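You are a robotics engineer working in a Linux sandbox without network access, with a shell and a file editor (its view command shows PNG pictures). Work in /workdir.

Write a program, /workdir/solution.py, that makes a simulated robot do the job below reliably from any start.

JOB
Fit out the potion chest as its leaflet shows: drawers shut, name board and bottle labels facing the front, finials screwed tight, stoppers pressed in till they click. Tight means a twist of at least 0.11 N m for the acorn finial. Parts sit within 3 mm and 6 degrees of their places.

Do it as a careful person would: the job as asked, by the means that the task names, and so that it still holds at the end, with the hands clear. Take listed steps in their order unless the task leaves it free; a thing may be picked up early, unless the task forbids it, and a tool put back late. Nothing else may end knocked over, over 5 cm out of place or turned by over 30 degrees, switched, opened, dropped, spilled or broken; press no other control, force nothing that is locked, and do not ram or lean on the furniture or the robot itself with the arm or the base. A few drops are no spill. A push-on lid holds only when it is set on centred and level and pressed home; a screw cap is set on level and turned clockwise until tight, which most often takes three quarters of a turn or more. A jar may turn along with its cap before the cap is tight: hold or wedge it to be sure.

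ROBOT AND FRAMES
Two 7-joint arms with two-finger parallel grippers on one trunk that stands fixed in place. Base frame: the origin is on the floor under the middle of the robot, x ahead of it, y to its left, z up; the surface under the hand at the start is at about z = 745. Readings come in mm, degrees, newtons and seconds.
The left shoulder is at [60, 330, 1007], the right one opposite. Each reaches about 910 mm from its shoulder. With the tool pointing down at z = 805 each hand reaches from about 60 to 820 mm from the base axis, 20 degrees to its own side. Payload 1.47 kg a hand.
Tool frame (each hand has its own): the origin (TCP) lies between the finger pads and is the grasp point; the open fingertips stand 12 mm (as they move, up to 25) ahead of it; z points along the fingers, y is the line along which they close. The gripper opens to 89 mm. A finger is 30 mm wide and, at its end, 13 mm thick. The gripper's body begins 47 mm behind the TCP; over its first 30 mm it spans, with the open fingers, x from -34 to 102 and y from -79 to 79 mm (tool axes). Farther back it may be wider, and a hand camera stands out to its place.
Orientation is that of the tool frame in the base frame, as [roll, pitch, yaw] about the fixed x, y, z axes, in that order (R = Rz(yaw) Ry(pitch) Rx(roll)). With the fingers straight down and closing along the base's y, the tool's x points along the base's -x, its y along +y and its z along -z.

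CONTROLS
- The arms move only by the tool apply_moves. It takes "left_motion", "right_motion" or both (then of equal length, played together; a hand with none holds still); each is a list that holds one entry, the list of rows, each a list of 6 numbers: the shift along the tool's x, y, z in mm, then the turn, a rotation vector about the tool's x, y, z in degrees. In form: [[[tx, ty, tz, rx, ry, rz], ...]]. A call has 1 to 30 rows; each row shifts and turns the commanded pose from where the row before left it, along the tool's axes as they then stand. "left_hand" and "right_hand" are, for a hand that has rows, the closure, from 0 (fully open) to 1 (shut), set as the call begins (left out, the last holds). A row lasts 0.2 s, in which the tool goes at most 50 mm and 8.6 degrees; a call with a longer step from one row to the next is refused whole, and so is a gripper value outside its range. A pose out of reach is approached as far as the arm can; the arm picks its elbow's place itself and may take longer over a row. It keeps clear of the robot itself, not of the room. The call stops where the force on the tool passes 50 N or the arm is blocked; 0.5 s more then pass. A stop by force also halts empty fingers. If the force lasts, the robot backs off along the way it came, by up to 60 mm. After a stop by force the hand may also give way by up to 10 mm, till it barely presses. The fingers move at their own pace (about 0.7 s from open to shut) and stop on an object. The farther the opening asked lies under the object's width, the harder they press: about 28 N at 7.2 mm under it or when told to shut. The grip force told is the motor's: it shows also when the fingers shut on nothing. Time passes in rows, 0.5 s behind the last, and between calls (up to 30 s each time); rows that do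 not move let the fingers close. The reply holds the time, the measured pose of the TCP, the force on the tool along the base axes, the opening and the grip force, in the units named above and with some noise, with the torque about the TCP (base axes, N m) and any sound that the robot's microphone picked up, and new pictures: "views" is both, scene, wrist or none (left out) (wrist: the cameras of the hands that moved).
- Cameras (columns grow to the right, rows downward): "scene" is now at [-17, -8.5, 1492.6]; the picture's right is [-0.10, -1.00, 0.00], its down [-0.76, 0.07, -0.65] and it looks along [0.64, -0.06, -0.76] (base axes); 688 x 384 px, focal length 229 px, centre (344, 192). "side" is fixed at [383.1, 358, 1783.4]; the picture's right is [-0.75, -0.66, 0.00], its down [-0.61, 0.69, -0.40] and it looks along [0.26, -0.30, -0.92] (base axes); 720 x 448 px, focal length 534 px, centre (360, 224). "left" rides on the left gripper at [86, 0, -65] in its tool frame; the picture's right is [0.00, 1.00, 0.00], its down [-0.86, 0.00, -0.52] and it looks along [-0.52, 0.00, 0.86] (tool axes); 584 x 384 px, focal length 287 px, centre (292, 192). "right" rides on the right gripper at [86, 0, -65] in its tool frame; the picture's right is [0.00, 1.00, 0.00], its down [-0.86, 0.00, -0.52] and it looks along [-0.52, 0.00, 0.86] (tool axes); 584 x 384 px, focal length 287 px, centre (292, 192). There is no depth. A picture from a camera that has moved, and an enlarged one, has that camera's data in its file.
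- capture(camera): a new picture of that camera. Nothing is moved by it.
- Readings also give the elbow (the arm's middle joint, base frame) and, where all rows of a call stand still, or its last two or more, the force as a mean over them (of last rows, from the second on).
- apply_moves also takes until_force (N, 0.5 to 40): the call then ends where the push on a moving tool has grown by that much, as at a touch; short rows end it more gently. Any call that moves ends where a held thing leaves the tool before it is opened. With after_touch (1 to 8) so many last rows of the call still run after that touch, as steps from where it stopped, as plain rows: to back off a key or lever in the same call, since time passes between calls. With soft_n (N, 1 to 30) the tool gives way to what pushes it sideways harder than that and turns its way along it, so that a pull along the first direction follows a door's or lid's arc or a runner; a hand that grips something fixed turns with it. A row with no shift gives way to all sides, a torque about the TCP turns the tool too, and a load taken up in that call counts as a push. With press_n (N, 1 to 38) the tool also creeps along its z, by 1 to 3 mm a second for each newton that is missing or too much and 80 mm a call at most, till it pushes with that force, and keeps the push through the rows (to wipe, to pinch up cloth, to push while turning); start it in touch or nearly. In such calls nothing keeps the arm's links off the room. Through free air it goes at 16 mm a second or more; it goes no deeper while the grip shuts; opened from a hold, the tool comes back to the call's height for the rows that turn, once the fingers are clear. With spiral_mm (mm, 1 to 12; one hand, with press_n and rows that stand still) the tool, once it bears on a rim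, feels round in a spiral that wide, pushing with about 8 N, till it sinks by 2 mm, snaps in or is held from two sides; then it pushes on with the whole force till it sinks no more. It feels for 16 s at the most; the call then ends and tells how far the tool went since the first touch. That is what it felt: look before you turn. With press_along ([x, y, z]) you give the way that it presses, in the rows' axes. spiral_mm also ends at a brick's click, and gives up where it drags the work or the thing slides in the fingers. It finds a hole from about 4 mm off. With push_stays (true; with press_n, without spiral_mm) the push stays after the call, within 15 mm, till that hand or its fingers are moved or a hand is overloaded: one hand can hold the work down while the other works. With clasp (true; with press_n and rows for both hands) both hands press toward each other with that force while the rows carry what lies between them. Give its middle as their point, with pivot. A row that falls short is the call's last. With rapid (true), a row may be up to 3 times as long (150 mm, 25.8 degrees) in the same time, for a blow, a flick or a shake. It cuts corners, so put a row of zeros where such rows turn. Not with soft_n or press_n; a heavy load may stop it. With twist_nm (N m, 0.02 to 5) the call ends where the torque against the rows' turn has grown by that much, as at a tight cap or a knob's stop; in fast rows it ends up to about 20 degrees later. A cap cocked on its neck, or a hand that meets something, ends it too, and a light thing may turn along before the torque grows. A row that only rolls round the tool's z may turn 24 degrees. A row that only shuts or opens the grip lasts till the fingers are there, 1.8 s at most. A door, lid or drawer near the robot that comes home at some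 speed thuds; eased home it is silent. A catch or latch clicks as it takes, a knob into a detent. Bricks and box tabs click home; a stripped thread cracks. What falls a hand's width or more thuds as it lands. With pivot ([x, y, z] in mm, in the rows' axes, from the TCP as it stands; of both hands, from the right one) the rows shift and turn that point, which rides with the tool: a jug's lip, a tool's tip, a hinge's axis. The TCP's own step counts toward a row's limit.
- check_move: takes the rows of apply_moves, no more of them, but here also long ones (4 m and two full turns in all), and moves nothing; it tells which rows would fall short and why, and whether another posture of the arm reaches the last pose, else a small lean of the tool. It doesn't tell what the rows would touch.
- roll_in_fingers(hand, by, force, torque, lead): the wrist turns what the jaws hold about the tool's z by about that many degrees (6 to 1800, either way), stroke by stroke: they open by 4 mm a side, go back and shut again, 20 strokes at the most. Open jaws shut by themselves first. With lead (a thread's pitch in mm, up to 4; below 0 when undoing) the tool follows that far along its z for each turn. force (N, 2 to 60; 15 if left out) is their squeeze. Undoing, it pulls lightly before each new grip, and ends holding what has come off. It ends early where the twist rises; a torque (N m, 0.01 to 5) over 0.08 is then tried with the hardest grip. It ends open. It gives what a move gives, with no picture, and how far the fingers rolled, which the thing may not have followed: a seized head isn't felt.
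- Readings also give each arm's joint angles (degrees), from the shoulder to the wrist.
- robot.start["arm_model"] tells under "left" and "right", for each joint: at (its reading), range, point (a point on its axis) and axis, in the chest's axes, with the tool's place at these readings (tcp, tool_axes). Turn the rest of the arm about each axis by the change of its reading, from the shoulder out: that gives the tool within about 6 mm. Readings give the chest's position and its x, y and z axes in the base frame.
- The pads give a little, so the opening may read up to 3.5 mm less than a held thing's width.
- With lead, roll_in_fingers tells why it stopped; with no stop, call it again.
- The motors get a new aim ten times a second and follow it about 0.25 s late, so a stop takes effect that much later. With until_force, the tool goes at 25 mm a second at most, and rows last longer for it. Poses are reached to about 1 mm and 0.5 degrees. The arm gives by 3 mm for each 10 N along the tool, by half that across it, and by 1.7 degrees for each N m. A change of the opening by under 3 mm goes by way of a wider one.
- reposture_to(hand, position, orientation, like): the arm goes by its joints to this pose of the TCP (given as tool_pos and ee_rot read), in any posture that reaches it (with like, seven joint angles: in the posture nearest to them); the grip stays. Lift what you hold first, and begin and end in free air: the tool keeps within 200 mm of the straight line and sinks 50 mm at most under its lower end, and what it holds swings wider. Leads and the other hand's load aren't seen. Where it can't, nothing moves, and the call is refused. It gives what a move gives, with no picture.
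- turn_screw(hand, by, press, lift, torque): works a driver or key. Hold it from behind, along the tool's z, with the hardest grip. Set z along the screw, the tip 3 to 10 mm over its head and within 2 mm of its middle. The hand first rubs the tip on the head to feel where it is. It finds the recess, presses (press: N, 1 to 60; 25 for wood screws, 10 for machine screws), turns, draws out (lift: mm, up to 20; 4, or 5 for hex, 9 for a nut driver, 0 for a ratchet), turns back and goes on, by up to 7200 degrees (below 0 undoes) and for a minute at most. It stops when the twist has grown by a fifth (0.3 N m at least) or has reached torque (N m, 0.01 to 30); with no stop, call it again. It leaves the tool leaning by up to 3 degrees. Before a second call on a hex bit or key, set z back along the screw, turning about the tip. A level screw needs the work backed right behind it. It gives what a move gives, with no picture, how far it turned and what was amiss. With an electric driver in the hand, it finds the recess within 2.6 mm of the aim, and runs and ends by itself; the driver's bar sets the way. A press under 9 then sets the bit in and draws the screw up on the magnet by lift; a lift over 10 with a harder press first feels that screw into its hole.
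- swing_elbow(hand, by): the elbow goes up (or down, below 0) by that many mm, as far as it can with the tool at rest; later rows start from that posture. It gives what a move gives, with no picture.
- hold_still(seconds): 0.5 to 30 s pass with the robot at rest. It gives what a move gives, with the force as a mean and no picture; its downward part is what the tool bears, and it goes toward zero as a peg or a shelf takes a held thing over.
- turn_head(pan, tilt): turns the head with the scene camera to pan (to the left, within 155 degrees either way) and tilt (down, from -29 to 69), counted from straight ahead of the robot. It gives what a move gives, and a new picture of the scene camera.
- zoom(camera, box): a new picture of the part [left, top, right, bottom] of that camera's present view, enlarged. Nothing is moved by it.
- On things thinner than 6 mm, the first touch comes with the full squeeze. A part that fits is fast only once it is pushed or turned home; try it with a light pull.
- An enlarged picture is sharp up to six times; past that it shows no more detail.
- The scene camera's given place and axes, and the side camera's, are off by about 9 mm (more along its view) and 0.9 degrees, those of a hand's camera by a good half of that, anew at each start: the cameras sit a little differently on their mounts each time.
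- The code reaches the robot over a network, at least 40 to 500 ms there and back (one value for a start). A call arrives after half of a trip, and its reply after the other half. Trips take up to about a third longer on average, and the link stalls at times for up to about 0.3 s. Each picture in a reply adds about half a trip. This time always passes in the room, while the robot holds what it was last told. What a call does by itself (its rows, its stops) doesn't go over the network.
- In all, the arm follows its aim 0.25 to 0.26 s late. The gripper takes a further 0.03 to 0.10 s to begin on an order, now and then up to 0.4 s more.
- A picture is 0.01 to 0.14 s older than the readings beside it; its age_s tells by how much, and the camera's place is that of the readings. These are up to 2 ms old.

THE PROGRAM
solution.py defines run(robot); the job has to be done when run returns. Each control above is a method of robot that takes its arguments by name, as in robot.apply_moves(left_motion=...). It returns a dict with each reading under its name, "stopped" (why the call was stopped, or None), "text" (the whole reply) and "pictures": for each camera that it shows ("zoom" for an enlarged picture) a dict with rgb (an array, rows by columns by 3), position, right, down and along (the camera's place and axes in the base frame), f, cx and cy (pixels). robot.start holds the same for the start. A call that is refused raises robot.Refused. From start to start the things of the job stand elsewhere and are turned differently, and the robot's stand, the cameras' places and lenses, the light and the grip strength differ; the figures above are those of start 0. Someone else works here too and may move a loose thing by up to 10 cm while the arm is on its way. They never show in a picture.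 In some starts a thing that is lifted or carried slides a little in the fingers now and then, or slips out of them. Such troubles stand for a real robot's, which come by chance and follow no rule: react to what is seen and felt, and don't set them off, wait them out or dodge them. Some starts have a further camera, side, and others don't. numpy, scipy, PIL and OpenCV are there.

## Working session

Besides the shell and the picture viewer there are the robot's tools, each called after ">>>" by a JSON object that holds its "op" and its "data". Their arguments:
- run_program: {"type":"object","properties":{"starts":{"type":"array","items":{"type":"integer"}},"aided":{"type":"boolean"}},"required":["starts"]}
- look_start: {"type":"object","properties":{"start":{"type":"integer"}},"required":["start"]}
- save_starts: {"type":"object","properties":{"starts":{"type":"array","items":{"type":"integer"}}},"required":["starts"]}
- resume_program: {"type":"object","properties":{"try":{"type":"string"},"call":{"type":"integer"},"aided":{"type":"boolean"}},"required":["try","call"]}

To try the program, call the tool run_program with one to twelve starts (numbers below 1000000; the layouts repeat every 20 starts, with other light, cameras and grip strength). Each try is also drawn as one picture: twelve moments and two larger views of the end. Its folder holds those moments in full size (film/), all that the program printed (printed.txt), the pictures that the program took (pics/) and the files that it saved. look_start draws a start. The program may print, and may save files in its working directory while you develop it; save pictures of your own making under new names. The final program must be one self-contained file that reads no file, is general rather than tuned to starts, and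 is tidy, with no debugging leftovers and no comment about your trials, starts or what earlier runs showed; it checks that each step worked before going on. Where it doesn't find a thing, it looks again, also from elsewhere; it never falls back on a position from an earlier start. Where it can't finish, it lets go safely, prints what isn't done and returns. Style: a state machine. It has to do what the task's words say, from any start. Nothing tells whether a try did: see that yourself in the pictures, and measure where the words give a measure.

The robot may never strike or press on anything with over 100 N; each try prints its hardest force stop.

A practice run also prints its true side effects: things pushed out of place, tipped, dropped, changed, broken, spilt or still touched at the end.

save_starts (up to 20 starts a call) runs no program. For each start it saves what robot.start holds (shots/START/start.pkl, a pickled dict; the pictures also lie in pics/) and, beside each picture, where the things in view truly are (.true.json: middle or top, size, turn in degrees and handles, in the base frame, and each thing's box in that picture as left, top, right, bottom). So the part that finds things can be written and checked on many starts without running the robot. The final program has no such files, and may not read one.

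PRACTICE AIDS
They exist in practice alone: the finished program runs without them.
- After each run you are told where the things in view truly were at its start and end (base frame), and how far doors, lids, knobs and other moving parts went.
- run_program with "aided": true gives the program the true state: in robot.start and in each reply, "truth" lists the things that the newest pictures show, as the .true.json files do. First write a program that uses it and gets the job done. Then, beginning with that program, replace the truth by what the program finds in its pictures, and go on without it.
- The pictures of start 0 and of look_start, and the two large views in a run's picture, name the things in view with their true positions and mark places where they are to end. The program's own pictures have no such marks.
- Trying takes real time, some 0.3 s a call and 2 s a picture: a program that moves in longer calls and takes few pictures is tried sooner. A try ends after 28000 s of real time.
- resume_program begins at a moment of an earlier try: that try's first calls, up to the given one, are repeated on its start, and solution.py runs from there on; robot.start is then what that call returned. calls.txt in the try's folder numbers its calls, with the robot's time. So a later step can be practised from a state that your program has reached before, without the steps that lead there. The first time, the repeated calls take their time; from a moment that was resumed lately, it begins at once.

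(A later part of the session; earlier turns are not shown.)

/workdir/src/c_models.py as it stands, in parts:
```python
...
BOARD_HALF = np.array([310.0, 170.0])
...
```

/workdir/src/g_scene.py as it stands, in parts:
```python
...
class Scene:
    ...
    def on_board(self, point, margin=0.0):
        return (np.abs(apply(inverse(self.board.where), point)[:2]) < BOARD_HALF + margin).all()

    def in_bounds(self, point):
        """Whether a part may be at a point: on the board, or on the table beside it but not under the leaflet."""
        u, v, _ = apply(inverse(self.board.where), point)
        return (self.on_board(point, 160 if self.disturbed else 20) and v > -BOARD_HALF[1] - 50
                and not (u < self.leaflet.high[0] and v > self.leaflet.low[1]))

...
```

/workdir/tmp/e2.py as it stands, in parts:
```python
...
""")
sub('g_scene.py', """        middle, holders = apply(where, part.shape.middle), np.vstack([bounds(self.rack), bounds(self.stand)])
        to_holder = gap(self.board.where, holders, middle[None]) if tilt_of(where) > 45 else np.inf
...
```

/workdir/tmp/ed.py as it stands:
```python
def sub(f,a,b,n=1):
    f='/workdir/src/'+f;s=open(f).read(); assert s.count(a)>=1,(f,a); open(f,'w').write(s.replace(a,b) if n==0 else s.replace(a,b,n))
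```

```bash
cd /workdir; cat src/e_hand.py src/f_parts.py
```

```text
# ---------------------------------------------------------------------- arms

FULL_OPENING = 88.9
TOUCH = 3.0
FULL_STRETCH, WRIST_LIMIT, LEAN_BACK_LIMIT = 638, 166, -60
WRIST_BACK, WRIST_OFFSET, ARM_RADIUS = 247, 76, 60
SWINGS = (0, 35, -35, 65, -65)


class Trouble(Exception):
    """A step did not go as planned."""


def pointing_down(place, yaw, lean=0.0):
    """A tool pose with the camera towards yaw; a lean tips the gripper's body towards the camera's side."""
    return upright(place, yaw) @ pose(turn=(0, lean, 0)) @ pose(turn=(180, 0, 0))


class Hand:
    """One arm with its gripper and camera, and the part that it holds."""

    def __init__(self, robot, side):
        self.robot, self.side, self.sign = robot, side, 1 if side == "right" else -1
        self.eye, self.sounds = Eye(), ""
        self.load, self.origin, self.hold, self.held_width = None, None, None, 0.0
        self.askew = False      # whether the load has turned in the fingers, so that its pose is not known
        self.read(robot.start)
        self.camera = inverse(self.tool) @ camera_of(robot.start["pictures"][side])
        self.view(robot.start)

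        model = robot.start["arm_model"][side]
        trunk = framed(robot.start["chest position"], robot.start["chest axes"])
        self.rest, self.rest_joints = trunk @ framed(model["tcp"], model["tool_axes"]), np.array(model["at"])
        self.limits = np.array(model["range"]).T
        self.points, self.axes = apply(trunk, model["point"]), unit(model["axis"] @ trunk[:3, :3].T)
        self.shoulder = self.points[0]
        self.twists = np.zeros((7, 4, 4))
        self.twists[:, :3, :3] = np.cross(np.eye(3), self.axes[:, None])
        self.twists[:, :3, 3] = np.cross(self.points, self.axes)

    def chain(self, joints):
        """The tool's pose at these joint angles, and a point on and the direction of each joint's axis."""
        angles = np.radians(joints - self.rest_joints)[:, None, None]
        links = np.eye(4) + np.sin(angles) * self.twists + (1 - np.cos(angles)) * self.twists @ self.twists
        for index in range(1, 7):
            links[index] = links[index - 1] @ links[index]
        points, axes = (np.einsum("nij,nj->ni", links[:, :3, :3], rows) for rows in (self.points, self.axes))
        return links[6] @ self.rest, points + links[:, :3, 3], axes

    def forearm(self, joints):
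        """Points along the middle of the wrist and of the forearm."""
        tool, points, _ = self.chain(joints)
        flange, wrist, elbow = apply(tool, (0, 0, -WRIST_BACK)), points[5], points[3]
        return np.vstack([np.linspace(flange, wrist, 3), np.linspace(wrist, elbow, 9)])

    def bearing(self, point):
        return np.degrees(np.arctan2(point[1] - self.shoulder[1], point[0] - self.shoulder[0]))

    def solve(self, tool, swing):
        """The joint angles that reach a pose with the third joint at swing, or None."""
        joints = np.array([self.sign * self.bearing(tool[:3, 3]) - swing / 2, 15, swing, 100, 0, 65, 0])
        joints[6] = self.sign * rotation_of(inverse(self.chain(joints)[0]) @ tool)[2]
        free = [0, 1, 3, 4, 5, 6]
        for _ in range(18):
            now, points, axes = self.chain(joints)
            error = np.concatenate(difference(now, tool))
            if np.abs(error).max() < 0.2:
                joints[6] = wrap(joints[6])
                return joints
            slopes = np.c_[np.radians(np.cross(axes, now[:3, 3] - points)), axes][free]
            step = np.linalg.solve(slopes @ slopes.T + 0.002 * np.eye(6), slopes @ error)
            joints[free] += step * min(1, 20 / np.abs(step).max())
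        return None

    def stretch(self, tool):
        """About how far from the shoulder the wrist is when the tool has this pose."""
        flange = apply(tool, (0, 0, -WRIST_BACK)) - self.shoulder
        along = flange @ tool[:3, 2]
        return np.hypot(along, length(flange - along * tool[:3, 2]) - WRIST_OFFSET)

    def at_ease(self, tool):
        """Whether a pose is in reach with some to spare, and without swinging the elbow out."""
        wrist = wrap(self.bearing(tool[:3, 3]) - yaw_of(tool))
        return abs(wrist) < WRIST_LIMIT - 4 and 260 < self.stretch(tool) < FULL_STRETCH - 14

    def reaches(self, tool):
        return self.at_ease(tool) or self.stretch(tool) < FULL_STRETCH - 4 and self.posture(tool) is not None

    def posture(self, tool):
        """Easy joint angles for a pose, with the elbow high and swung outwards no more than needed, or None."""
        if self.stretch(tool) > FULL_STRETCH:
            return None
        for swing in SWINGS:
            joints = self.solve(tool, swing)
            if joints is None or abs(joints[6]) > WRIST_LIMIT or joints[1] < LEAN_BACK_LIMIT or swing * joints[1] < 0:
                continue
            within = ((joints > self.limits[0] + 5) & (joints < self.limits[1] - 5)).all()
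            if within and self.chain(joints)[1][3, 2] > self.shoulder[2] + 40:
                return joints
        return None

    def read(self, reply, aim=None):
        """Takes over a reply's readings; aim is the pose that the tool was sent to."""
        side = self.side
        self.reply, self.stopped = reply, reply.get("stopped") or ""
        turn = Rotation.from_euler("xyz", reply[f"{side}_ee_rot"], degrees=True)
        self.tool = pose(reply[f"{side}_tool_pos"], turn.as_rotvec(degrees=True))
        self.joints, self.opening = np.array(reply[f"{side}_joint angles"]), reply[f"{side}_grip_width"]
        self.force = length(reply[f"{side}_wrist_force"])
        self.sounds += "".join(line for line in reply["text"].splitlines() if "heard" in line)
        self.aim = self.tool if aim is None or self.stopped else aim
        if self.load:
            self.load.where = self.tool @ self.hold
            if self.opening < 0.6 * self.held_width or "held" in self.stopped:
                self.load.seen = False
                name, self.load = self.load.name, None
                raise Trouble(f"the {name} slipped out of the fingers")

    def view(self, reply):
        fingers = Body(finger_shape(round(self.opening)), self.tool)
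        return View(reply["pictures"][self.side], self.tool @ self.camera, self.eye, [fingers])

    def look(self):
        """A picture that is taken at rest, together with the readings."""
        self.follow([self.aim], views="wrist")
        return self.view(self.reply)

    def reposture(self, tool, joints):
        """Takes the arm to a pose by its joints; where the robot declines that, along the same way in guarded steps."""
        angles = Rotation.from_matrix(tool[:3, :3]).as_euler("xyz", degrees=True)
        try:
            self.read(self.robot.reposture_to(hand=self.side, position=tool[:3, 3].tolist(),
                                              orientation=angles.tolist(), like=joints.tolist()), tool)
        except self.robot.Refused:
            stops = [self.aim] + [self.chain(step)[0] for step in np.linspace(self.joints, joints, 12)[1:-1]] + [tool]
            self.follow([step for leg in zip(stops, stops[1:]) for step in between(*leg, 15, 5)], until_force=10)
        if length(self.tool[:3, 3] - tool[:3, 3]) > 8:
            raise Trouble(f"the {self.side} arm was stopped on its way")

    def follow(self, poses, opening=None, wait=0, **options):
        """Moves the tool through the poses; gives False where it was stopped short."""
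        steps = [inverse(first) @ last for first, last in zip([self.aim] + poses, poses)]
        rows = [[*change[:3, 3].tolist(), *rotation_of(change).tolist()] for change in steps] + [[0] * 6] * wait
        if opening is not None:
            options[f"{self.side}_hand"] = float(np.clip(1 - opening / FULL_OPENING, 0, 1))
        for first in range(0, len(rows), 30):
            self.read(self.robot.apply_moves(**{f"{self.side}_motion": [rows[first:first + 30]]}, **options),
                      poses[-1])
            if self.stopped:
                return False
        return True

    def move(self, goal, step=15.0, **options):
        return self.follow(between(self.aim, goal, step, 4), **options)

    def shift(self, offset, **options):
        return self.move(nudged(self.aim, offset), **options)

    def settle(self, goal, tolerance, way=UP):
        """Brings the tool to the goal, across a way, more exactly than one move does, unless it touches something."""
        shift, turn = difference(self.tool, goal)
        for attempt in range(12):
            across = shift - 0.8 * (shift @ way) * way
            if length(across) < tolerance + 0.04 * attempt and length(turn) < 0.6 + 0.06 * attempt:
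                return
            if self.force > 2 * TOUCH:
                break
            share = 1.0 if length(shift) > 2 else 0.6
            self.move(nudged(self.aim, share * shift, share * turn), step=5)
            shift, turn = difference(self.tool, goal)
        if length(shift) > 3:
            raise Trouble(f"the {self.side} hand does not get to its place")

    def open(self, opening):
        self.load = None
        self.move(self.aim, opening=opening, wait=3)

    def shut(self):
        self.move(self.aim, opening=0, wait=4)

    def take(self, body):
        """Notes that the fingers hold a body: where it was taken, its pose in the tool's axes and its width."""
        self.load, self.origin, self.hold = body, body.where, inverse(self.tool) @ body.where
        self.held_width, self.askew = self.opening, False

    def regard(self, where):
        """Notes where the part in hand is seen to be."""
        self.load.where, self.hold = where, inverse(self.tool) @ where

    @property
    def grasp(self):
        return Grasp(inverse(self.hold), self.held_width)

    def roll(self, angle, **options):
        """Rolls the part between the fingers, and leaves them open; gives how far they rolled."""
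        self.load = None
        self.read(self.robot.roll_in_fingers(hand=self.side, by=angle, **options))
        return self.reply["fingers rolled"]


def head_view(robot, point, half_width):
    """An enlarged view, by the head's camera, of what lies round a point."""
    x, y, z = point - robot.start["pictures"]["scene"]["position"]
    pan, tilt = np.degrees([np.arctan2(y, x), np.arctan2(-z, np.hypot(x, y))]).tolist()
    picture = robot.turn_head(pan=pan, tilt=tilt)["pictures"]["scene"]
    whole = View(picture, camera_of(picture), Eye(), [])
    middle, half = whole.project(point), half_width * whole.scale(point) * whole.size / whole.size[0]
    picture = robot.zoom(camera="scene", box=np.r_[middle - half, middle + half].round().tolist())["pictures"]["zoom"]
    return View(picture, camera_of(picture), Eye(), [])


# --------------------------------------------------------------------- parts

LEANS = (0, 18, -18, 34, -34)


class Kind(Enum):
    CHEST = auto()
    DRAWER = auto()
    NAME_BOARD = auto()
    FINIAL = auto()
    BOTTLE = auto()
    STOPPER = auto()


@dataclass(eq=False)
class Grasp:
    """A way to hold a part: the tool's pose in the part's axes, and the width between the pads."""
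    tool: np.ndarray
    width: float
    rough: bool = False     # whether the part may turn as the fingers shut

    @property
    def lean(self):
        return 180 - tilt_of(self.tool)


@dataclass(eq=False, kw_only=True)
class Part(Body):
    """A loose thing and its part in the job."""
    name: str
    kind: Kind
    grasps: list                    # the best first
    spares: list = ()               # grasps for taking it out of a tight place
    period: int = 360               # its outline, without label or knob, repeats after this turn
    seat: np.ndarray = None         # its place, in the chest's axes
    way: tuple = (0, 0, 1)          # the direction from the seat out of the chest
    entry: float = 0.0              # how far out along the way it first meets the chest
    short: float = 0.0              # how far out along the way the hand that brings it stops
    tilts: tuple = ()               # the tilts at which it may come to rest after a fall
    waist: float = None             # the height at which it is pinched to stand it up again
    host: Body = None               # the part that it sits in
    seen: bool = False
    misses: tuple = ()              # places at which it was sought in vain
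    in_chest: np.ndarray = None     # its pose in the chest's axes, while the chest bears it
    pressed: bool = False           # whether it has been pressed hard, without a click
    done: bool = False
    tries: int = 0

    @property
    def round(self):
        return self.kind in (Kind.FINIAL, Kind.STOPPER)

    @property
    def fallen(self):
        return tilt_of(self.where) > 45

    @property
    def seated(self):
        """Whether it is all the way in, and straight; sideways its seat holds it."""
        off = apply(self.in_chest, self.shape.middle) - apply(self.seat, self.shape.middle)
        angle = tilt_of(self.in_chest) if self.round else length(rotation_of(self.in_chest))
        return abs(off @ self.way) < (1.8 if self.host else 2.7) and length(off) < 4 and angle < 4.5

    @property
    def seats(self):
        """The poses in which it may be seated; a stopper's keep the hand's camera in front of the name board."""
        angles = (0, 10, -10, 20, 30, -30, -20, 60, -60)
        return [spun(self.seat, angle) for angle in angles] if self.host else self.spins(self.seat)

    def missed(self, reason):
        """Notes that the part is not where it was taken to be; gives the trouble to raise."""
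        self.seen, self.misses = False, self.misses + (self.middle,)
        return Trouble(reason)

    def spins(self, where):
        """The poses that cannot be told from this one."""
        return [spun(where, angle) for angle in (range(0, 360, 30) if self.round and tilt_of(where) < 45 else [0])]

    def spin_towards(self, where):
        """Takes, of the poses with the same outline, the one nearest to this."""
        spins = (spun(self.where, angle) for angle in range(0, 360, self.period))
        self.where = min(spins, key=lambda spin: length(difference(spin, where)[1]))

    def rightings(self):
        """Grasps of the part on its side, from above, by which a hand that leans far over can stand it up."""
        down = unit(-self.where[2, :3] * (1, 1, 0))
        depth, width = (self.shape.corners @ down).max(), np.ptp(self.shape.corners @ np.cross(down, UP))
        yaw, grasps = np.degrees(np.arctan2(down[1], down[0])), []
        for lean in (80, 70, 90, 60) if self.kind is Kind.STOPPER else (60, 50, 70, 90):
            bite = (depth - 1.5 - FINGER_HALF * np.cos(np.radians(lean))) / np.sin(np.radians(lean))
            for turn, side in ((0, -1), (180, 1)):
                grasps += pinches(self.waist * UP, width, min(bite, 10), [yaw + turn], [side * lean])
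        return grasps

    def scoops(self):
        """Rough grasps of the part on its side, also end to end, to take it out of a tight place."""
        corners, grasps = apply(self.where, self.shape.corners) - self.middle, []
        heading = np.degrees(np.arctan2(self.where[1, 2], self.where[0, 2]))
        stances = [(lean, lean / 5) for lean in LEANS] + [(0, 7), (0, -7)]
        for turns in ((0, 180, 90, -90), (30, -30, 150, -150, 60, -60, 120, -120) if self.round else ()):
            for (lean, shift), turn in product(stances, turns):
                tool, angle = pointing_down(self.middle, heading + turn, lean), np.radians(abs(lean))
                width = np.ptp(corners @ tool[:3, 1])
                bite = (-corners[:, 2].min() - 2 - (FINGER_HALF - abs(shift)) * np.sin(angle)) / np.cos(angle)
                back = pose((-shift, 0, bite - fingertip_reach(width)))
                grasps.append(Grasp(inverse(self.where) @ tool @ back, width, rough=True))
        return grasps

    def out(self, seat, distance):
        """The pose at a distance out from a seat, along the part's way."""
        return seat @ pose(distance * np.array(self.way))

    def stops(self, seat):
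        """Where the part waits with the chest in its hand's view, where it is lined up, and where its hand stops."""
        lookout = raised(self.out(seat, self.entry + 10), 85 if self.kind is Kind.DRAWER else 15)
        return [lookout, self.out(seat, self.entry + 4), self.out(seat, self.short)]


def pinches(point, width, bite, yaws, leans=(0,)):
    """Grasps of a point of a part, with the fingertips reaching past it by bite."""
    back = pose((0, 0, bite - fingertip_reach(width)))
    return [Grasp(pointing_down(point, yaw, lean) @ back, width) for lean in leans for yaw in yaws]


def leaning_pinches(height, width, bite, yaws):
    """Grasps of a point on a part's axis by a hand that leans and shifts away from what is near."""
    return [Grasp(grasp.tool @ pose((shift, 0, 0)), width) for shift, lean in product((0, 7, -7), LEANS)
            for grasp in pinches(height * UP, width, bite, yaws, [lean])]


def chest_part():
    grasps = [grasp for lean in (0, 15, -15, 50, -50) for yaws, width in (((0, 180), 17.9), ((-90, 90), 21.0))
              for x in (POST_X, -POST_X)
              for grasp in pinches((x, POST_Y, 146 - abs(lean) / 3), width, 10, yaws, [lean])]
    return Part(chest_shape(), name="chest", kind=Kind.CHEST, grasps=grasps)


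def kit_parts():
    """The parts in the order in which the leaflet fits them."""
    drawers = [Part(drawer_shape(colour), name=f"{colour} drawer", kind=Kind.DRAWER, period=180,
                    grasps=pinches((0, -30, 25), 55.7, 10.5, [-90]) + pinches((0, -29, 25), 55.7, 10.5, [90], [-15]),
                    spares=pinches((0, -40, 33), 5.6, 10, (0, 180)) + pinches((0, 39.3, 33), 7, 10, (0, 180)),
                    seat=pose((bay * BAY_PITCH, BAY_BACK - DRAWER_HALF[1], BAY_FLOOR + 0.4)),
                    way=(0, -1, 0), entry=BAY_BACK - BAY_FRONT, short=38)
               for bay, colour in enumerate(("pink", "cream", "blue"), -1)]
    name_board = Part(name_board_shape(), name="name board", kind=Kind.NAME_BOARD, period=180,
                      grasps=[grasp for lean in (0, 15, -15)
                              for x, z in ((0, 43), (30, 41), (-30, 41), (50, 38), (-50, 38))
                              for grasp in pinches((x, 0, z), 4.9, 10, (0, 180), [lean])],
                      seat=pose((0, POST_Y, SLOT_FLOOR)), entry=POST_TOP - SLOT_FLOOR)
    finials = [Part(finial_shape(), name=f"{name} finial", kind=Kind.FINIAL,
                    grasps=pinches((0, 0, 11), 25.5, 4.5, [-90]),
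                    spares=leaning_pinches(13, 25.5, 4, [-90]) + leaning_pinches(19, 24.5, 2.5, [-90]),
                    seat=pose((x, POST_Y, POST_TOP)), entry=STUD_TOP - POST_TOP, short=7, tilts=(90,), waist=17)
               for name, x in (("left", -STUD_X), ("right", STUD_X))]
    bottles = [Part(bottle_shape(colour), name=f"{colour} bottle", kind=Kind.BOTTLE, period=period,
                    grasps=pinches((0, 0, 66), 19.6, 10, (-90, -80, -100, -70, -110), (0, 12)),
                    spares=leaning_pinches(66, 19.6, 4, range(0, 360, 30)),
                    seat=pose((x, SOCKET_Y, SOCKET_FLOOR)), entry=CHEST_TOP - SOCKET_FLOOR, tilts=(90,), waist=38)
               for (colour, (_, _, x)), period in zip(BOTTLES.items(), (90, 15, 60, 180))]
    stoppers = [Part(stopper_shape(), name=f"{bottle.name}'s stopper", kind=Kind.STOPPER, host=bottle,
                     grasps=pinches((0, 0, 18), 21, 5, [-90]),
                     spares=leaning_pinches(18, 21, 4, [-90]) + leaning_pinches(18, 20.5, 1, [-90]),
                     seat=raised(bottle.seat, BOTTLE_HEIGHT - PLUG_LENGTH), entry=PLUG_LENGTH,
                     tilts=(90, 62, 175), waist=18)
                for bottle in bottles]
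    return drawers + [name_board] + finials + bottles + stoppers
```

```bash
cd /workdir; cat src/i_plans.py; sed -n 308,318p src/j_job.py
```

```text
# --------------------------------------------------------------------- plans

HOVER = 78.0
DRAG_COST = 2.0
SPARE_OPENING = 8.0
MOST_TRIES = 20


@dataclass
class Plan:
    """Which hand takes a thing and by which grasp, and where it brings it."""
    hand: Hand
    grasp: Grasp
    start: np.ndarray
    seat: np.ndarray = None         # in the chest's axes
    spot: np.ndarray = None         # instead of the seat, a pose on the board


def effort(scene, hand, stops, opening, points):
    """What it costs a hand to go straight from each tool pose to the next; infinite where it cannot."""
    wrists, room = [], np.inf
    for tool in stops[::-1]:
        room = min(room, clearance(scene, tool, opening, points))
        joints = hand.posture(tool) if room >= 1 else None
        if joints is None:
            return np.inf
        wrists.append(joints[6])
        room = min(room, arm_room(scene, hand, joints, points))
    passed = [tool for first, last in zip(stops, stops[1:]) for tool in between(first, last, 15, 5)[:-1]]
    room = min([room] + [clearance(scene, tool, opening, points) for tool in passed])
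    if room < 1 or np.ptp(wrists) > 60:
        return np.inf
    wrist, stretch = np.abs(wrists).max(), hand.stretch(stops[0])
    return max(12 - room, 0) / 8 + (wrist / 200) ** 4 + max(wrist - 158, 0) / 20 + max(stretch - 560, 0) / 150


def taking(scene, hand, grasp, where, points):
    """The effort of taking a thing from a pose, or of setting it down there."""
    tool = where @ grasp.tool
    return effort(scene, hand, [raised(tool, HOVER), tool], grasp.width + SPARE_OPENING, points)


def seating(scene, hand, grasp, part, seat, points):
    """The effort of bringing a part to its seat."""
    stops = [stop @ grasp.tool for stop in part.stops(scene.chest.where @ seat)]
    return effort(scene, hand, stops, grasp.width + SPARE_OPENING, points)


def easiest(poses, cost):
    """The lowest cost among the poses, and its pose."""
    return min(((cost(where), where) for where in poses), key=lambda entry: entry[0])


def ways_to_take(scene, hands, part, points):
    """Each way to take a thing, the easiest first: its cost, the hand, the grasp and the thing's pose."""
    starts = part.spins(part.where)
    if part.host and part.in_chest is not None:
        starts = [upright(part.where[:3, 3], yaw_of(scene.chest.where @ seat)) for seat in part.seats]
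    for grasps in (part.rightings(), part.scoops()) if part.fallen else (part.grasps, part.spares):
        ways = [(rank / max(20, 2 * len(grasps)) + taking(scene, hand, grasp, start, points), hand, grasp, start)
                for hand, (rank, grasp), start in product(hands, enumerate(grasps), starts)]
        ways = sorted((way for way in ways if way[0] < np.inf), key=lambda way: way[0])
        if ways:
            break
    return ways


def free_spots(scene, near, room, *but):
    """Points on the board with this much room all round, the nearest first."""
    points = scene.obstacles(*but)[::3, :2]
    grid = apply(scene.board.where, [(u, v, 0) for u, v in product(range(-260, 261, 20), range(-120, 121, 20))])
    return [spot for spot in sorted(grid, key=lambda spot: length(spot[:2] - near[:2]))
            if np.linalg.norm(points - spot[:2], axis=1).min() > room]


def plan_relay(scene, part, starters, finishers, rest, near):
    """A plan to put a part, as it rests at a pose, on a free spot near a point, where a finisher can take it."""
    points, middle = scene.obstacles(part), apply(rest, part.shape.middle)
    rest = pose(-np.r_[middle[:2], scene.ground(middle)]) @ rest
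    radius = np.linalg.norm(apply(rest, part.shape.corners)[:, :2], axis=1).max()

    def can(hand, grasp, where):
        return hand.at_ease(raised(where @ grasp.tool, HOVER)) and taking(scene, hand, grasp, where, points) < 2.5

    places = chain(*(free_spots(scene, near, radius + room, part)[:120:2] for room in (30, 10)))
    for point, yaw in product(places, range(0, 360, 30)):
        spot = upright(point, yaw) @ rest
        if any(can(hand, grasp, spin) for hand, grasp in finishers for spin in part.spins(spot)):
            for _, hand, grasp, where in starters[:12]:
                if can(hand, grasp, spot):
                    return Plan(hand, grasp, where, spot=spot)
    return None


def plan_tipping(scene, part, starters):
    """A plan to let go of a part that stands on its head at such a slant that it falls on its side."""
    slant = pose(turn=(0, 60, 0))
    way = max(starters[:12], key=lambda way: tilt_of(way[3] @ way[2].tool @ slant))
    _, hand, grasp, where = way
    rest = raised(where @ grasp.tool @ slant @ inverse(grasp.tool), 20)
    return plan_relay(scene, part, [way], [(hand, grasp)], rest, part.middle)


def plan_part(scene, hands, part):
    """The easiest way to bring a part to its seat, or else to a spot from which it can be brought there."""
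    points = scene.obstacles(part)
    holder = next((hand for hand in hands if hand.load is part), None)
    starters = [(0.0, holder, holder.grasp, part.where)] if holder else ways_to_take(scene, hands, part, points)

    @lru_cache(maxsize=None)
    def seat_by(hand, grasp):
        unusual = all(length(difference(grasp.tool, usual.tool)[1]) > 25 for usual in part.grasps)
        shaky = grasp.rough or part.kind is Kind.FINIAL and grasp in part.spares
        if shaky or unusual and part.kind is not Kind.STOPPER:
            return np.inf, None
        return easiest(part.seats, lambda seat: seating(scene, hand, grasp, part, seat, points))

    def stands(grasp):
        """Whether the gripper stays clear of the board as it stands the part up."""
        return not grasp.rough and lowest(grasp.tool, gripper_boxes(grasp.width)) > 1

    direct = [(first + second, Plan(hand, grasp, where, seat=seat)) for first, hand, grasp, where in starters
              for second, seat in [seat_by(hand, grasp)] if second < np.inf]
    if direct or not starters:
        return min(direct, key=lambda entry: entry[0], default=(0, None))[1]

    if tilt_of(part.where) > 135 and not holder:
        return plan_tipping(scene, part, starters)
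    standers = [starter for starter in starters if stands(starter[2])]
    finishers = [(hand, grasp) for grasp in part.grasps for hand in hands if seat_by(hand, grasp)[0] < np.inf][:4]
    standing = upright(scene.board.where[:3, 3])
    plan = standers and plan_relay(scene, part, standers, finishers, standing, scene.chest.middle)
    if plan or not part.fallen:
        return plan or None
    finishers = [(hand, grasp) for grasp in part.rightings() for hand in hands
                 if stands(grasp) or seat_by(hand, grasp)[0] < np.inf][:4]
    return plan_relay(scene, part, starters, finishers, scene.resting(part, part.where), part.middle)


def plan_aside(scene, hands, part):
    """A loose thing that can be moved out of a part's way, best one that frees it, and the plan for that."""
    near = [other for other in scene.things(part, scene.chest, *scene.fittings())
            if other.kind is not Kind.NAME_BOARD and length(other.middle - part.middle) < 130]
    away = part.middle + 220 * unit(scene.board.middle - part.middle)
    for other in sorted(near, key=lambda other: (not ways_to_take(scene, hands, part, scene.obstacles(part, other)),
                                                 length(other.middle - part.middle))):
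        starters = ways_to_take(scene, hands, other, scene.obstacles(other))
        plan = plan_relay(scene, other, starters, [starter[1:3] for starter in starters[:2]],
                          scene.resting(other, other.where), away)
        if plan:
            return other, plan
    return part, None


def plan_push(scene, hands, part):
    """The easiest way to push a drawer home by its knob, with the shut fingers."""
    seat, points = scene.chest.where @ part.seat, scene.obstacles(part)
    knob = (0, -DRAWER_HALF[1] - KNOB_LENGTH - 15, KNOB_HEIGHT)
    pushes = pinches(knob, 0, 7, [-90]) + pinches(knob, 0, 7, [90], [-15])
    start = part.out(seat, part.short + 12)
    ways = [(rank + effort(scene, hand, [stop @ push.tool for stop in (raised(start, HOVER), start, seat)], 0, points),
             Plan(hand, push, start, seat=part.seat))
            for rank, hand in enumerate(hands) for push in pushes]
    cost, plan = min(ways, key=lambda way: way[0])
    if cost == np.inf:
        raise Trouble(f"there is no room to shut the {part.name}")
    return plan


def handovers(part, hands, where, ways, can):
    """The cost of a part changing hands with the chest at a pose; infinite where no hand can get to its seat."""
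    seats = [where @ seat for seat in part.seats[::3]]

    def brings(hand, grasp):
        return any(all(can(hand, stop @ grasp.tool) for stop in part.stops(seat)) for seat in seats)

    if any(brings(hand, grasp) for hand, grasp in {(hand, grasp) for _, hand, grasp, _ in ways}):
        return 0.0
    if any(brings(hand, grasp) for grasp, hand in product(part.grasps, hands)):
        return 4.0 if part.kind in (Kind.NAME_BOARD, Kind.STOPPER) else 1.0
    return np.inf


def chest_cost(hands, where, takers, can):
    """The cost of fitting out the chest at a pose; once the drawers are in, it may be dragged again."""
    costs = {part: handovers(part, hands, where, ways, can) for part, ways in takers.items()}
    drawers = [cost for part, cost in costs.items() if part.kind is Kind.DRAWER]
    others = sum(cost for part, cost in costs.items() if part.kind is not Kind.DRAWER)
    return sum(drawers) + min(others, DRAG_COST) if drawers else others


def drawer_room(scene, where, points):
    """The room before the chest at a pose for the drawers that are still to be brought in."""
    drawers = [part for part in scene.parts if part.kind is Kind.DRAWER and part.in_chest is None]
    return min((gap(part.out(where @ part.seat, part.entry + 6), bounds(part.shape), points) for part in drawers),
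               default=np.inf)


def leaves_room(scene, where, takers, dearer):
    """Whether the chest, fitted out at a pose, makes the parts that lie about at most so much dearer to take."""
    fitted = [apply(part.seat, part.shape.corners) for part in scene.parts]
    points = apply(where, np.vstack([scene.chest.shape.cloud] + fitted))
    return all(any(taking(scene, hand, grasp, start, points) < cost + dearer for cost, hand, grasp, start in ways)
               for ways in takers.values() if ways)


def drag_path(scene, goal):
    return [scene.chest.where] + between(scene.chest.where, goal, 6, 3)


def plan_drag(scene, hands, goal, points):
    """The hand and grasp that drag the chest farthest towards a pose, or None where its way is not clear."""
    path, outline = drag_path(scene, goal)[::-1][::3][::-1], bounds(scene.chest.shape)
    least = min(8, gap(scene.chest.where, outline, points) - 1)
    if any(gap(where, outline, points) < least for where in path):
        return None
    fitted = np.vstack([points] + [apply(part.where, part.shape.cloud) for part in scene.fittings()])
    options = []
    for cost, hand, grasp, _ in ways_to_take(scene, hands, scene.chest, fitted):
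        reached, wrist = 0, None
        for where in path:
            joints = hand.posture(where @ grasp.tool)
            smooth = joints is not None and abs(joints[6] - (wrist or joints[6])) <= 40
            if not smooth or taking(scene, hand, grasp, where, points) > 3:
                break
            reached, wrist = reached + 1, joints[6]
        if reached > 0.3 * len(path):
            may_tip = abs(grasp.tool[0, 1]) > 0.5       # the pads do not face the chest's front and back
            plan = Plan(hand, grasp, scene.chest.where, spot=path[reached - 1])
            options.append((cost - reached + 100 * may_tip, plan))
    return min(options, key=lambda entry: entry[0])[1] if options else None


def plan_chest(scene, hands, must=False):
    """A plan to drag the chest to where it is easier to fit out, or None where it had better stay.

    A drag ends a few mm off its goal, so more is asked of a goal than of the place where the chest stands.
    """
    chest, riders = scene.chest, scene.fittings()
    if chest.tries >= MOST_TRIES:
        return None
    points = scene.obstacles(chest, *riders)
    loose = [part for part in scene.parts if part.seen and part not in riders]
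    takers = {part: ways_to_take(scene, hands, part, scene.obstacles(chest, *riders, *loose[:index + 1]))
              for index, part in enumerate(loose)}
    staying = np.inf
    if not must and drawer_room(scene, chest.where, points) > 3 and leaves_room(scene, chest.where, takers, 1.1):
        staying = chest_cost(hands, chest.where, takers, Hand.reaches)
    if staying <= DRAG_COST:
        return None
    options = []
    for u, v, yaw in product(range(-100, 221, 20), range(-50, 111, 15), (0, 15, -15, 30, -30)):
        where = scene.board.where @ upright((u, v, 0), yaw)
        shift, turn = difference(chest.where, where)
        if (length(shift) > 15 or length(turn) > 10) and min(gap(where, bounds(chest.shape), points),
                                                             drawer_room(scene, where, points)) > 12:
            toil = DRAG_COST + length(shift) / 300 + length(turn) / 200 + abs(yaw) / 100
            options.append((toil + chest_cost(hands, where, takers, Hand.at_ease), where))
    options = sorted((option for option in options if option[0] < staying), key=lambda option: option[0])
    plans = (plan_drag(scene, hands, where, points) for dearer in (0.05, 1.1) for _, where in options
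             if leaves_room(scene, where, takers, dearer))
    return next((plan for plan in plans if plan), None)


def make_room(scene, hands, part):
    """For a part that cannot be fitted as things stand: what to move, the chest or a neighbour, and its plan."""
    free_of_chest = ways_to_take(scene, hands, part, scene.obstacles(part, scene.chest, *scene.fittings()))
    drag = free_of_chest and plan_chest(scene, hands, must=True)
    return (scene.chest, drag) if drag else plan_aside(scene, hands, part)


def plan_rest(scene, hand):
    """A plan to put what a hand holds on a free spot nearby, the same way up as it was taken."""
    part, way = hand.load, (hand, hand.grasp)
    plan = plan_relay(scene, part, [(0.0, *way, part.where)], [way], scene.resting(part, hand.origin), part.middle)
    if not plan:
        raise Trouble(f"there is no room to set the {part.name} down")
    return plan
            self.part, self.plan = ajar[0], plan_push(scene, self.hands, ajar[0])
        else:
            drag = plan_chest(scene, self.hands) if step[0].kind in (Kind.DRAWER, Kind.NAME_BOARD) else None
            plans = chain([(scene.chest, drag)], ((part, plan_part(scene, self.hands, part)) for part in step))
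            feasible = next((entry for entry in plans if entry[1]), None)
            self.part, self.plan = feasible or make_room(scene, self.hands, step[0])
        self.part.tries += 1
        if not self.plan or self.part.tries > MOST_TRIES:
            print(f"there is no way to fit the {step[0].name}")
            return State.GIVE_UP
        return State.SHUT if ajar else State.APPROACH
```

```bash
cd /workdir; grep -n "BOARD_HALF\b.*=" src/*.py | head; sed -n 1,60p src/c_models.py; cat tmp/ed.py; cat tmp/st.sh; ls runs | tail -12
```

```text
src/c_models.py:5:BOARD_HALF = np.array([310.0, 170.0])


# ------------------------------------------------------------------- the kit

BOARD_HALF = np.array([310.0, 170.0])
BOARD_THICKNESS, RACK_FLOOR = 9.0, 2.5
BAY_FLOOR, BAY_FRONT, BAY_BACK, BAY_PITCH = 16.4, -45.0, 42.5, 66.25
CHEST_TOP, SOCKET_FLOOR, SOCKET_Y = 76.9, 64.0, -13.15
POST_X, POST_Y, POST_TOP, SLOT_FLOOR = 95.5, 39.0, 189.5, 148.4
STUD_X, STUD_TOP = 97.5, 201.0
DRAWER_HALF = np.array([27.85, 42.8])
KNOB_LENGTH, KNOB_HEIGHT = 15.3, 12.5
BOTTLE_HEIGHT, PLUG_LENGTH = 70.0, 9.3
FINGER_HALF = 15.0

# For each bottle: its outline, its label's half width and its socket's x.
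BOTTLES = {
    "purple": (rounded_square(13.43, 2.6), 10.45, -75.0),
    "teal": (oval(15.46, 15.46, 48), 10.45, -25.0),
    "orange": (oval(17.13, 17.13, 6), 7.65, 25.0),
    "red": (oval(17.9, 12.2, 48), 10.4, 75.0),
}


def chest_shape():
    ceiling = 55.2
    pieces = [("green", box(-108, 108, -47.1, 50.9, 64.1, CHEST_TOP)),
              ("wood", box(-106, 106, BAY_FRONT, 49.4, ceiling, 64.1)),
              ("green", box(-106, 106, BAY_BACK, 49.4, BAY_FLOOR, ceiling)),
              ("green", box(-106, 106, BAY_FRONT, 49.4, 9.4, BAY_FLOOR)),
              ("green", np.vstack([box(-110.3, 110.3, -48.6, 50.9, 0, 6.8), box(-108.8, 108.8, -47.2, 49.9, 0, 9.4)]))]
    for side in (-1, 1):
        pieces += [("green", points * (side, 1, 1)) for points in (
            box(28.65, 37.6, BAY_FRONT, BAY_BACK, BAY_FLOOR, ceiling),
            box(94.9, 106, BAY_FRONT, BAY_BACK, BAY_FLOOR, ceiling),
            box(85, 106, 30, 47.9, CHEST_TOP, SLOT_FLOOR), box(90, 106, 30, 47.9, SLOT_FLOOR, POST_TOP),
            box(85, 90, 30, 36, SLOT_FLOOR, POST_TOP), box(85, 90, 41.9, 47.9, SLOT_FLOOR, POST_TOP))]
        pieces.append(("gold", lathe((2.9, POST_TOP), (2.9, STUD_TOP - 1), (2, STUD_TOP)) + (side * STUD_X, POST_Y, 0)))
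    for outline, _, x in BOTTLES.values():
        mouth = outline + 0.95 * unit(outline)
        pieces.append(("wood", loft(mouth, (1, CHEST_TOP - 0.1), (1, CHEST_TOP + 0.02)) + (x, SOCKET_Y, 0)))
    return Shape(pieces, spacing=3.0)


def drawer_shape(colour):
    x, y = DRAWER_HALF
    pieces = [(colour, box(-x, x, -y, 5.6 - y, 0, 38)),
              (colour, np.vstack([box(-x, x, y - 7, y - 4, 0, 38), box(1.5 - x, x - 1.5, y - 7, y, 1.5, 36.5)])),
              (colour, box(-x, 3.8 - x, 5.6 - y, y - 7, 0, 38)), (colour, box(x - 3.8, x, 5.6 - y, y - 7, 0, 38)),
              (colour, box(3.8 - x, x - 3.8, 5.6 - y, y - 7, 0, 1)),
              ("wood", box(3.8 - x, x - 3.8, 5.6 - y, y - 7, 1, 3.5))]
    on_front = pose((0, -y, KNOB_HEIGHT), (90, 0, 0))
    pieces += [("gold", apply(on_front, lathe((3.3, 0), (3.3, 10)))),
               ("gold", apply(on_front, lathe((7.2, 10), (7.2, 14), (5.1, KNOB_LENGTH))))]
    return Shape(pieces, spacing=2.0)


def name_board_shape():
    arch = loft(oval(69.7, 17.8, 40)[:21] + (0, 40), (1, -2.4), (1, 2.4))[:, [0, 2, 1]]
    return Shape([("black", box(-89, 89, -2.4, 2.4, 0, 40)), ("black", arch),
def sub(f,a,b,n=1):
    f='/workdir/src/'+f;s=open(f).read(); assert s.count(a)>=1,(f,a); open(f,'w').write(s.replace(a,b) if n==0 else s.replace(a,b,n))
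#!/bin/bash
# st.sh RUN [from call]: states and troubles only
grep -E "^== |TROUBLE|FORCED|REFUSED" /workdir/runs/$1*/trace.txt | awk -v from=${2:-0} '/^== /{if($4<from){skip=1;next}; skip=0; n=$5; for(i=6;i<=NF-3;i++) n=n" "$i; if($2=="CHOOSE"||$2=="RECOVER")next; if(n!=last&&$2=="APPROACH"){printf "\n[%s] ",n; last=n}; printf "%s%s ",substr($2,1,3),($2=="APPROACH"?$4 substr($(NF-2),1,1):""); next} !skip{$1=$1; printf "<%s> ",$0}'; echo
041_start164
041_start165
041_start168
041_start169
042_start170
042_start174
042_start176
042_start181
042_start183
042_start188
042_start191
042_start197
```

```bash
cd /workdir/tmp; sed -n 1,75p ../src/a_head.py; cat dev.py | head -90
```

```text
"""Fits out the potion chest as its leaflet shows.

The order is the leaflet's: drawers, name board, finials, bottles, stoppers.
Things are found by fitting models of them to the hand cameras' pictures, and
a state machine (class Job) takes each part from where it lies to its place.

Lengths are in mm, angles in degrees, forces in N.  A pose is a 4 x 4 matrix.
The chest's axes are x to the right, y to the back and z up, seen from its
front; every part has the same axes when it sits in its place.
"""
from dataclasses import dataclass, field, replace
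from enum import Enum, auto
from functools import cached_property, lru_cache
from itertools import chain, product

import cv2
import numpy as np
from scipy.spatial import ConvexHull
from scipy.spatial.distance import cdist
from scipy.spatial.transform import Rotation


# ------------------------------------------------------------------ geometry

UP = np.array([0.0, 0.0, 1.0])


def pose(place=(0, 0, 0), turn=(0, 0, 0)):
    """The pose with this origin and this rotation vector."""
    matrix = np.eye(4)
    matrix[:3, :3] = cv2.Rodrigues(np.radians(np.array(turn, float)))[0]
    matrix[:3, 3] = place
    return matrix


def upright(place, yaw=0.0):
    return pose(place, (0, 0, yaw))


def tipped(place, yaw, tilt):
    """The pose of a thing that has tipped over backwards."""
    return upright(place, yaw) @ pose(turn=(-tilt, 0, 0))


def spun(matrix, angle):
    """The pose turned about its own z."""
    return matrix @ upright((0, 0, 0), angle)


def framed(place, axes):
    """The pose with this origin and these x, y and z axes."""
    matrix = pose(place)
    matrix[:3, :3] = Rotation.from_matrix(np.transpose(axes)).as_matrix()
    return matrix


def inverse(matrix):
    return np.linalg.inv(matrix)


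def apply(matrix, points):
    return np.asarray(points, float) @ matrix[:3, :3].T + matrix[:3, 3]


def rotation_of(matrix):
    return np.degrees(cv2.Rodrigues(np.array(matrix[:3, :3]))[0].ravel())


def yaw_of(matrix):
    return np.degrees(np.arctan2(matrix[1, 0], matrix[0, 0]))


def tilt_of(matrix):
    """The angle between a pose's z and its parent's."""
    return np.degrees(np.arccos(np.clip(matrix[2, 2], -1, 1)))


# ======== dev wrapper ========
import pickle, time, traceback, sys, copy
np.set_printoptions(precision=2, suppress=True, linewidth=200)
LOG = None
def note(*a):
    global LOG
    LOG = LOG or open('trace.txt', 'w')
    print(*a, file=LOG, flush=True)
class Rec:
    def __init__(s, robot):
        s._r = robot; s.Refused = robot.Refused; s.start = robot.start; s.log = []; s.n = 0; s.t = 0; s.truth = {}
    def __getattr__(s, name):
        f = getattr(s._r, name)
        def call(**kw):
            s.n += 1
            try: r = f(**kw)
            except s.Refused as e:
                s.log.append((name, kw, str(e))); note(s.n, '   REFUSED', name, e); raise
            s.log.append((name, kw, dict(r, pictures={k: dict(p, rgb=None) for k, p in r.get('pictures', {}).items()}))); s.t = r.get('time', s.t)
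            k = kw.get('hand') or ('left' if 'left_motion' in kw else 'right')
            if name in ('capture', 'zoom'): note(s.n, 'capture', kw['camera'])
            elif kw.get('views'): note(s.n, 'capture', k, [(t['name'][:12], t['centre'], t['yaw'], t.get('tilt')) for t in r.get('truth', []) if length(np.array(t['centre']) - r[k + '_tool_pos']) < 65 and 'project' not in t['name']] or '', r['stopped'] or '')
            else:
                extra = [l.replace('the force on the tool changed by as much as was asked','TOUCH')[:70] for l in r['text'].split('\n') if not l.startswith(('left_', 'right_', 'chest ', 'head ', 'time:', 'left joints', 'right joints'))]
                note(s.n, f'{s.t:.0f}s', name[:5], k[0], np.array(r[k + '_tool_pos']), 'F', np.array(r[k + '_wrist_force']), 'w', r[k + '_grip_width'], 'J7', r[k + '_joint angles'][6], kw.get('until_force', ''), extra or '')
            return r
        return call
def instrument():
    fit, run = Scene.fit, Job.run
    def fit2(self, part, where, views, reach, *a, **k):
        score, out = fit(self, part, where, views, reach, *a, **k)
        if len(views) == 1:
            d = inverse(where) @ out
            note('      fit', part.name, f'{score:.2f}', apply(d, part.shape.middle) - part.shape.middle, rotation_of(d), '@', apply(out, part.shape.middle), f'{yaw_of(out):.1f}')
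        return score, out
    Scene.fit = fit2
    def sl2(self, sl, *view):
        h0 = self.hand.hold; sl(self, *view); d = self.hand.hold; s = self.part.shape
        T = [t for t in self.hand.reply.get('truth', []) if length(np.array(t['centre']) - self.part.middle) < 15]
        note('      hold', apply(d, s.middle) - apply(h0, s.middle), rotation_of(d @ inverse(h0)), *([' true-est', (np.array(T[0]['centre']) - self.part.middle) @ self.hand.tool[:3, :3], T[0].get('tilt'), f'{tilt_of(self.part.where):.0f}'] if T else []))
    Job.sight_load = lambda self, *view, f=Job.sight_load: sl2(self, f, *view)
    Job.sight_name_board = lambda self, f=Job.sight_name_board: sl2(self, f)
    sight = Scene.in_sight
    def sight2(self, part, view):
        r = sight(self, part, view)
        if r[1] > 0.6 and r[0] < 0.2: note('      in_sight', part.name, f'{r[0]:.2f} {r[1]:.2f}')
        return r
    Scene.in_sight = sight2
    for st in State:
        if st is State.END: continue
        def wrap_(f, st=st):
            def g(self):
                STATES.append((self.robot.n, st.name, snapshot(self)))
                note(f'== {st.name} call {self.robot.n} {self.part.name if self.part else ""} {self.hand.side} cpu {time.process_time():.0f}')
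                try: return f(self)
                except Trouble as e: note('   TROUBLE', e); raise
            return g
        setattr(Job, st.name.lower(), wrap_(getattr(Job, st.name.lower())))
STATES = []
def snapshot(job):
    allp = [job.scene.chest] + job.scene.parts
    ix = lambda p: None if p is None else allp.index(p)
    pl = job.plan
    return copy.deepcopy(dict(board=job.scene.board.where,
        parts=[{k: v for k, v in vars(p).items() if k not in ('shape', 'grasps', 'spares', 'host', 'kind', 'name', 'seat', 'way', 'entry', 'short', 'period', 'waist', 'tilts')} for p in allp],
        hands=[dict(eye=vars(h.eye), load=ix(h.load), hold=h.hold, origin=h.origin, held_width=h.held_width, aim=h.aim) for h in job.hands],
        hand=job.hands.index(job.hand), part=ix(job.part), surveyed=job.surveyed, onlooker=job.onlooker and job.hands.index(job.onlooker), cal=[job.hands.index(h) for h in job.calibrated],
        plan=pl and dict(vars(pl), hand=job.hands.index(pl.hand), grasp=vars(pl.grasp))))
def restore(job, S):
    allp = [job.scene.chest] + job.scene.parts
    job.scene.board.where = S['board']
    for p, d in zip(allp, S['parts']): vars(p).update(d)
    for h, d in zip(job.hands, S['hands']):
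        vars(h.eye).update(d['eye']); h.load = None if d['load'] is None else allp[d['load']]; h.origin = d.get('origin'); h.hold, h.held_width, h.aim = d['hold'], d['held_width'], d['aim']
    job.surveyed = S.get('surveyed', True); job.hand = job.hands[S['hand']]; job.part = None if S['part'] is None else allp[S['part']]; job.calibrated = [job.hands[i] for i in S['cal']]
    job.onlooker = None if S.get('onlooker') is None else job.hands[S['onlooker']]
    pl = S['plan']; job.plan = pl and Plan(**dict(pl, hand=job.hands[pl['hand']], grasp=Grasp(**pl['grasp'])))
def run(robot):
    rec = Rec(robot); t0 = time.time(); instrument()
    try: dev_main(rec)
    except BaseException: traceback.print_exc(file=sys.stdout)
    pickle.dump((rec.start, rec.log), open('log.pkl', 'wb')); pickle.dump(STATES, open('states.pkl', 'wb'))
    print(f'real {time.time() - t0:.0f} cpu {time.process_time():.0f} sim {rec.t:.0f} calls {rec.n}')
```

```bash
cd /workdir/tmp; cat > e_now.py <<'EOF'
from ed import sub
sub('g_scene.py', '''        return (self.on_board(point, 160 if self.disturbed else 20) and v > -BOARD_HALF[1] - 50
                and not (u < self.leaflet.high[0] and v > self.leaflet.low[1]))''',
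'''        return (self.on_board(point, 160 if self.disturbed else 20) and -50 < v + BOARD_HALF[1] < 2 * BOARD_HALF[1] + 70
                and not (u < self.leaflet.high[0] and v > self.leaflet.low[1]))''')
EOF
grep -n "def fixture_shapes" -A22 ../src/c_models.py; sed -n 76,125p ../src/a_head.py
```

```text
91:def fixture_shapes():
92-    """In the project board's axes: the stoppers' rack, the name board's stand and the room that the leaflet takes."""
93-    rack = Shape([("wood", box(30, 250, -152, -118, 0, 12))], spacing=2.0)
94-    stand = Shape([("wood", box(-210, -90, 120, 132, 0, 12)), ("wood", box(-210, -90, 138, 150, 0, 12))], spacing=2.0)
95-    leaflet = Shape([("grey", np.vstack([box(-480, 40, 200, 420, -9, 0), box(-480, 40, 290, 330, 0, 260)]))], 6.0)
96-    return rack, stand, leaflet
97-
98-
99-def fingertip_reach(opening):
100-    """How far the fingertips stand ahead of the TCP; the finger links swing on an arc."""
101-    return np.sqrt(55 ** 2 - (opening / 2 - 9) ** 2) - 30.04
102-
103-
104-def gripper_boxes(opening):
105-    """The gripper as boxes (x0, x1, y0, y1, z0, z1) in the tool's axes, the fingers first."""
106-    inner, tip = opening / 2, fingertip_reach(opening)
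107-    one_side = [(-FINGER_HALF, FINGER_HALF, inner, inner + 13, tip - 32, tip),
108-                (-18, 18, inner, inner + 22, tip - 50, tip - 32),
109-                (-20, 20, inner, inner + 35, tip - 70, tip - 50)]
110-    boxes = [(x0, x1, *sorted((side * y0, side * y1)), z0, z1)
111-             for x0, x1, y0, y1, z0, z1 in one_side for side in (1, -1)]
112-    body = [(-30, 30, -52, 52, -84, -47), (-40, 40, -54, 54, -155, -84), (-50, 50, -50, 50, -310, -155)]
113-    knuckles, plug = (-9, 9, -89, 89, -94, -44), (-57, -30, -20, 20, -124, -81)


def wrap(angle):
    return (angle + 180) % 360 - 180


def best_of(entries):
    """The entry whose first item, its score, is the highest."""
    return max(entries, key=lambda entry: entry[0])


def length(vector):
    return float(np.linalg.norm(vector))


def unit(vectors):
    return vectors / np.maximum(np.linalg.norm(vectors, axis=-1, keepdims=True), 1e-9)


def nudged(matrix, shift, turn=(0, 0, 0)):
    """The pose shifted, and turned about its own origin, in its parent's axes."""
    result = pose(turn=turn) @ matrix
    result[:3, 3] = matrix[:3, 3] + shift
    return result


def raised(matrix, height):
    return nudged(matrix, height * UP)


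def difference(first, last):
    """The shift and the turn, in the parent's axes, that take one pose to another."""
    return last[:3, 3] - first[:3, 3], rotation_of(last @ inverse(first))


def between(first, last, step, turn):
    """Poses from after the first to the last, at most a step and a turn apart."""
    shift, angle = difference(first, last)
    count = max(1, int(np.ceil(max(length(shift) / step, length(angle) / turn))))
    return [nudged(first, shift * i / count, angle * i / count) for i in range(1, count + 1)]


def box(x0, x1, y0, y1, z0, z1):
    return np.array(list(product((x0, x1), (y0, y1), (z0, z1))), float)


def oval(half_x, half_y, corners=32):
    angles = np.arange(corners) * 2 * np.pi / corners
    return np.c_[half_x * np.cos(angles), half_y * np.sin(angles)]
```

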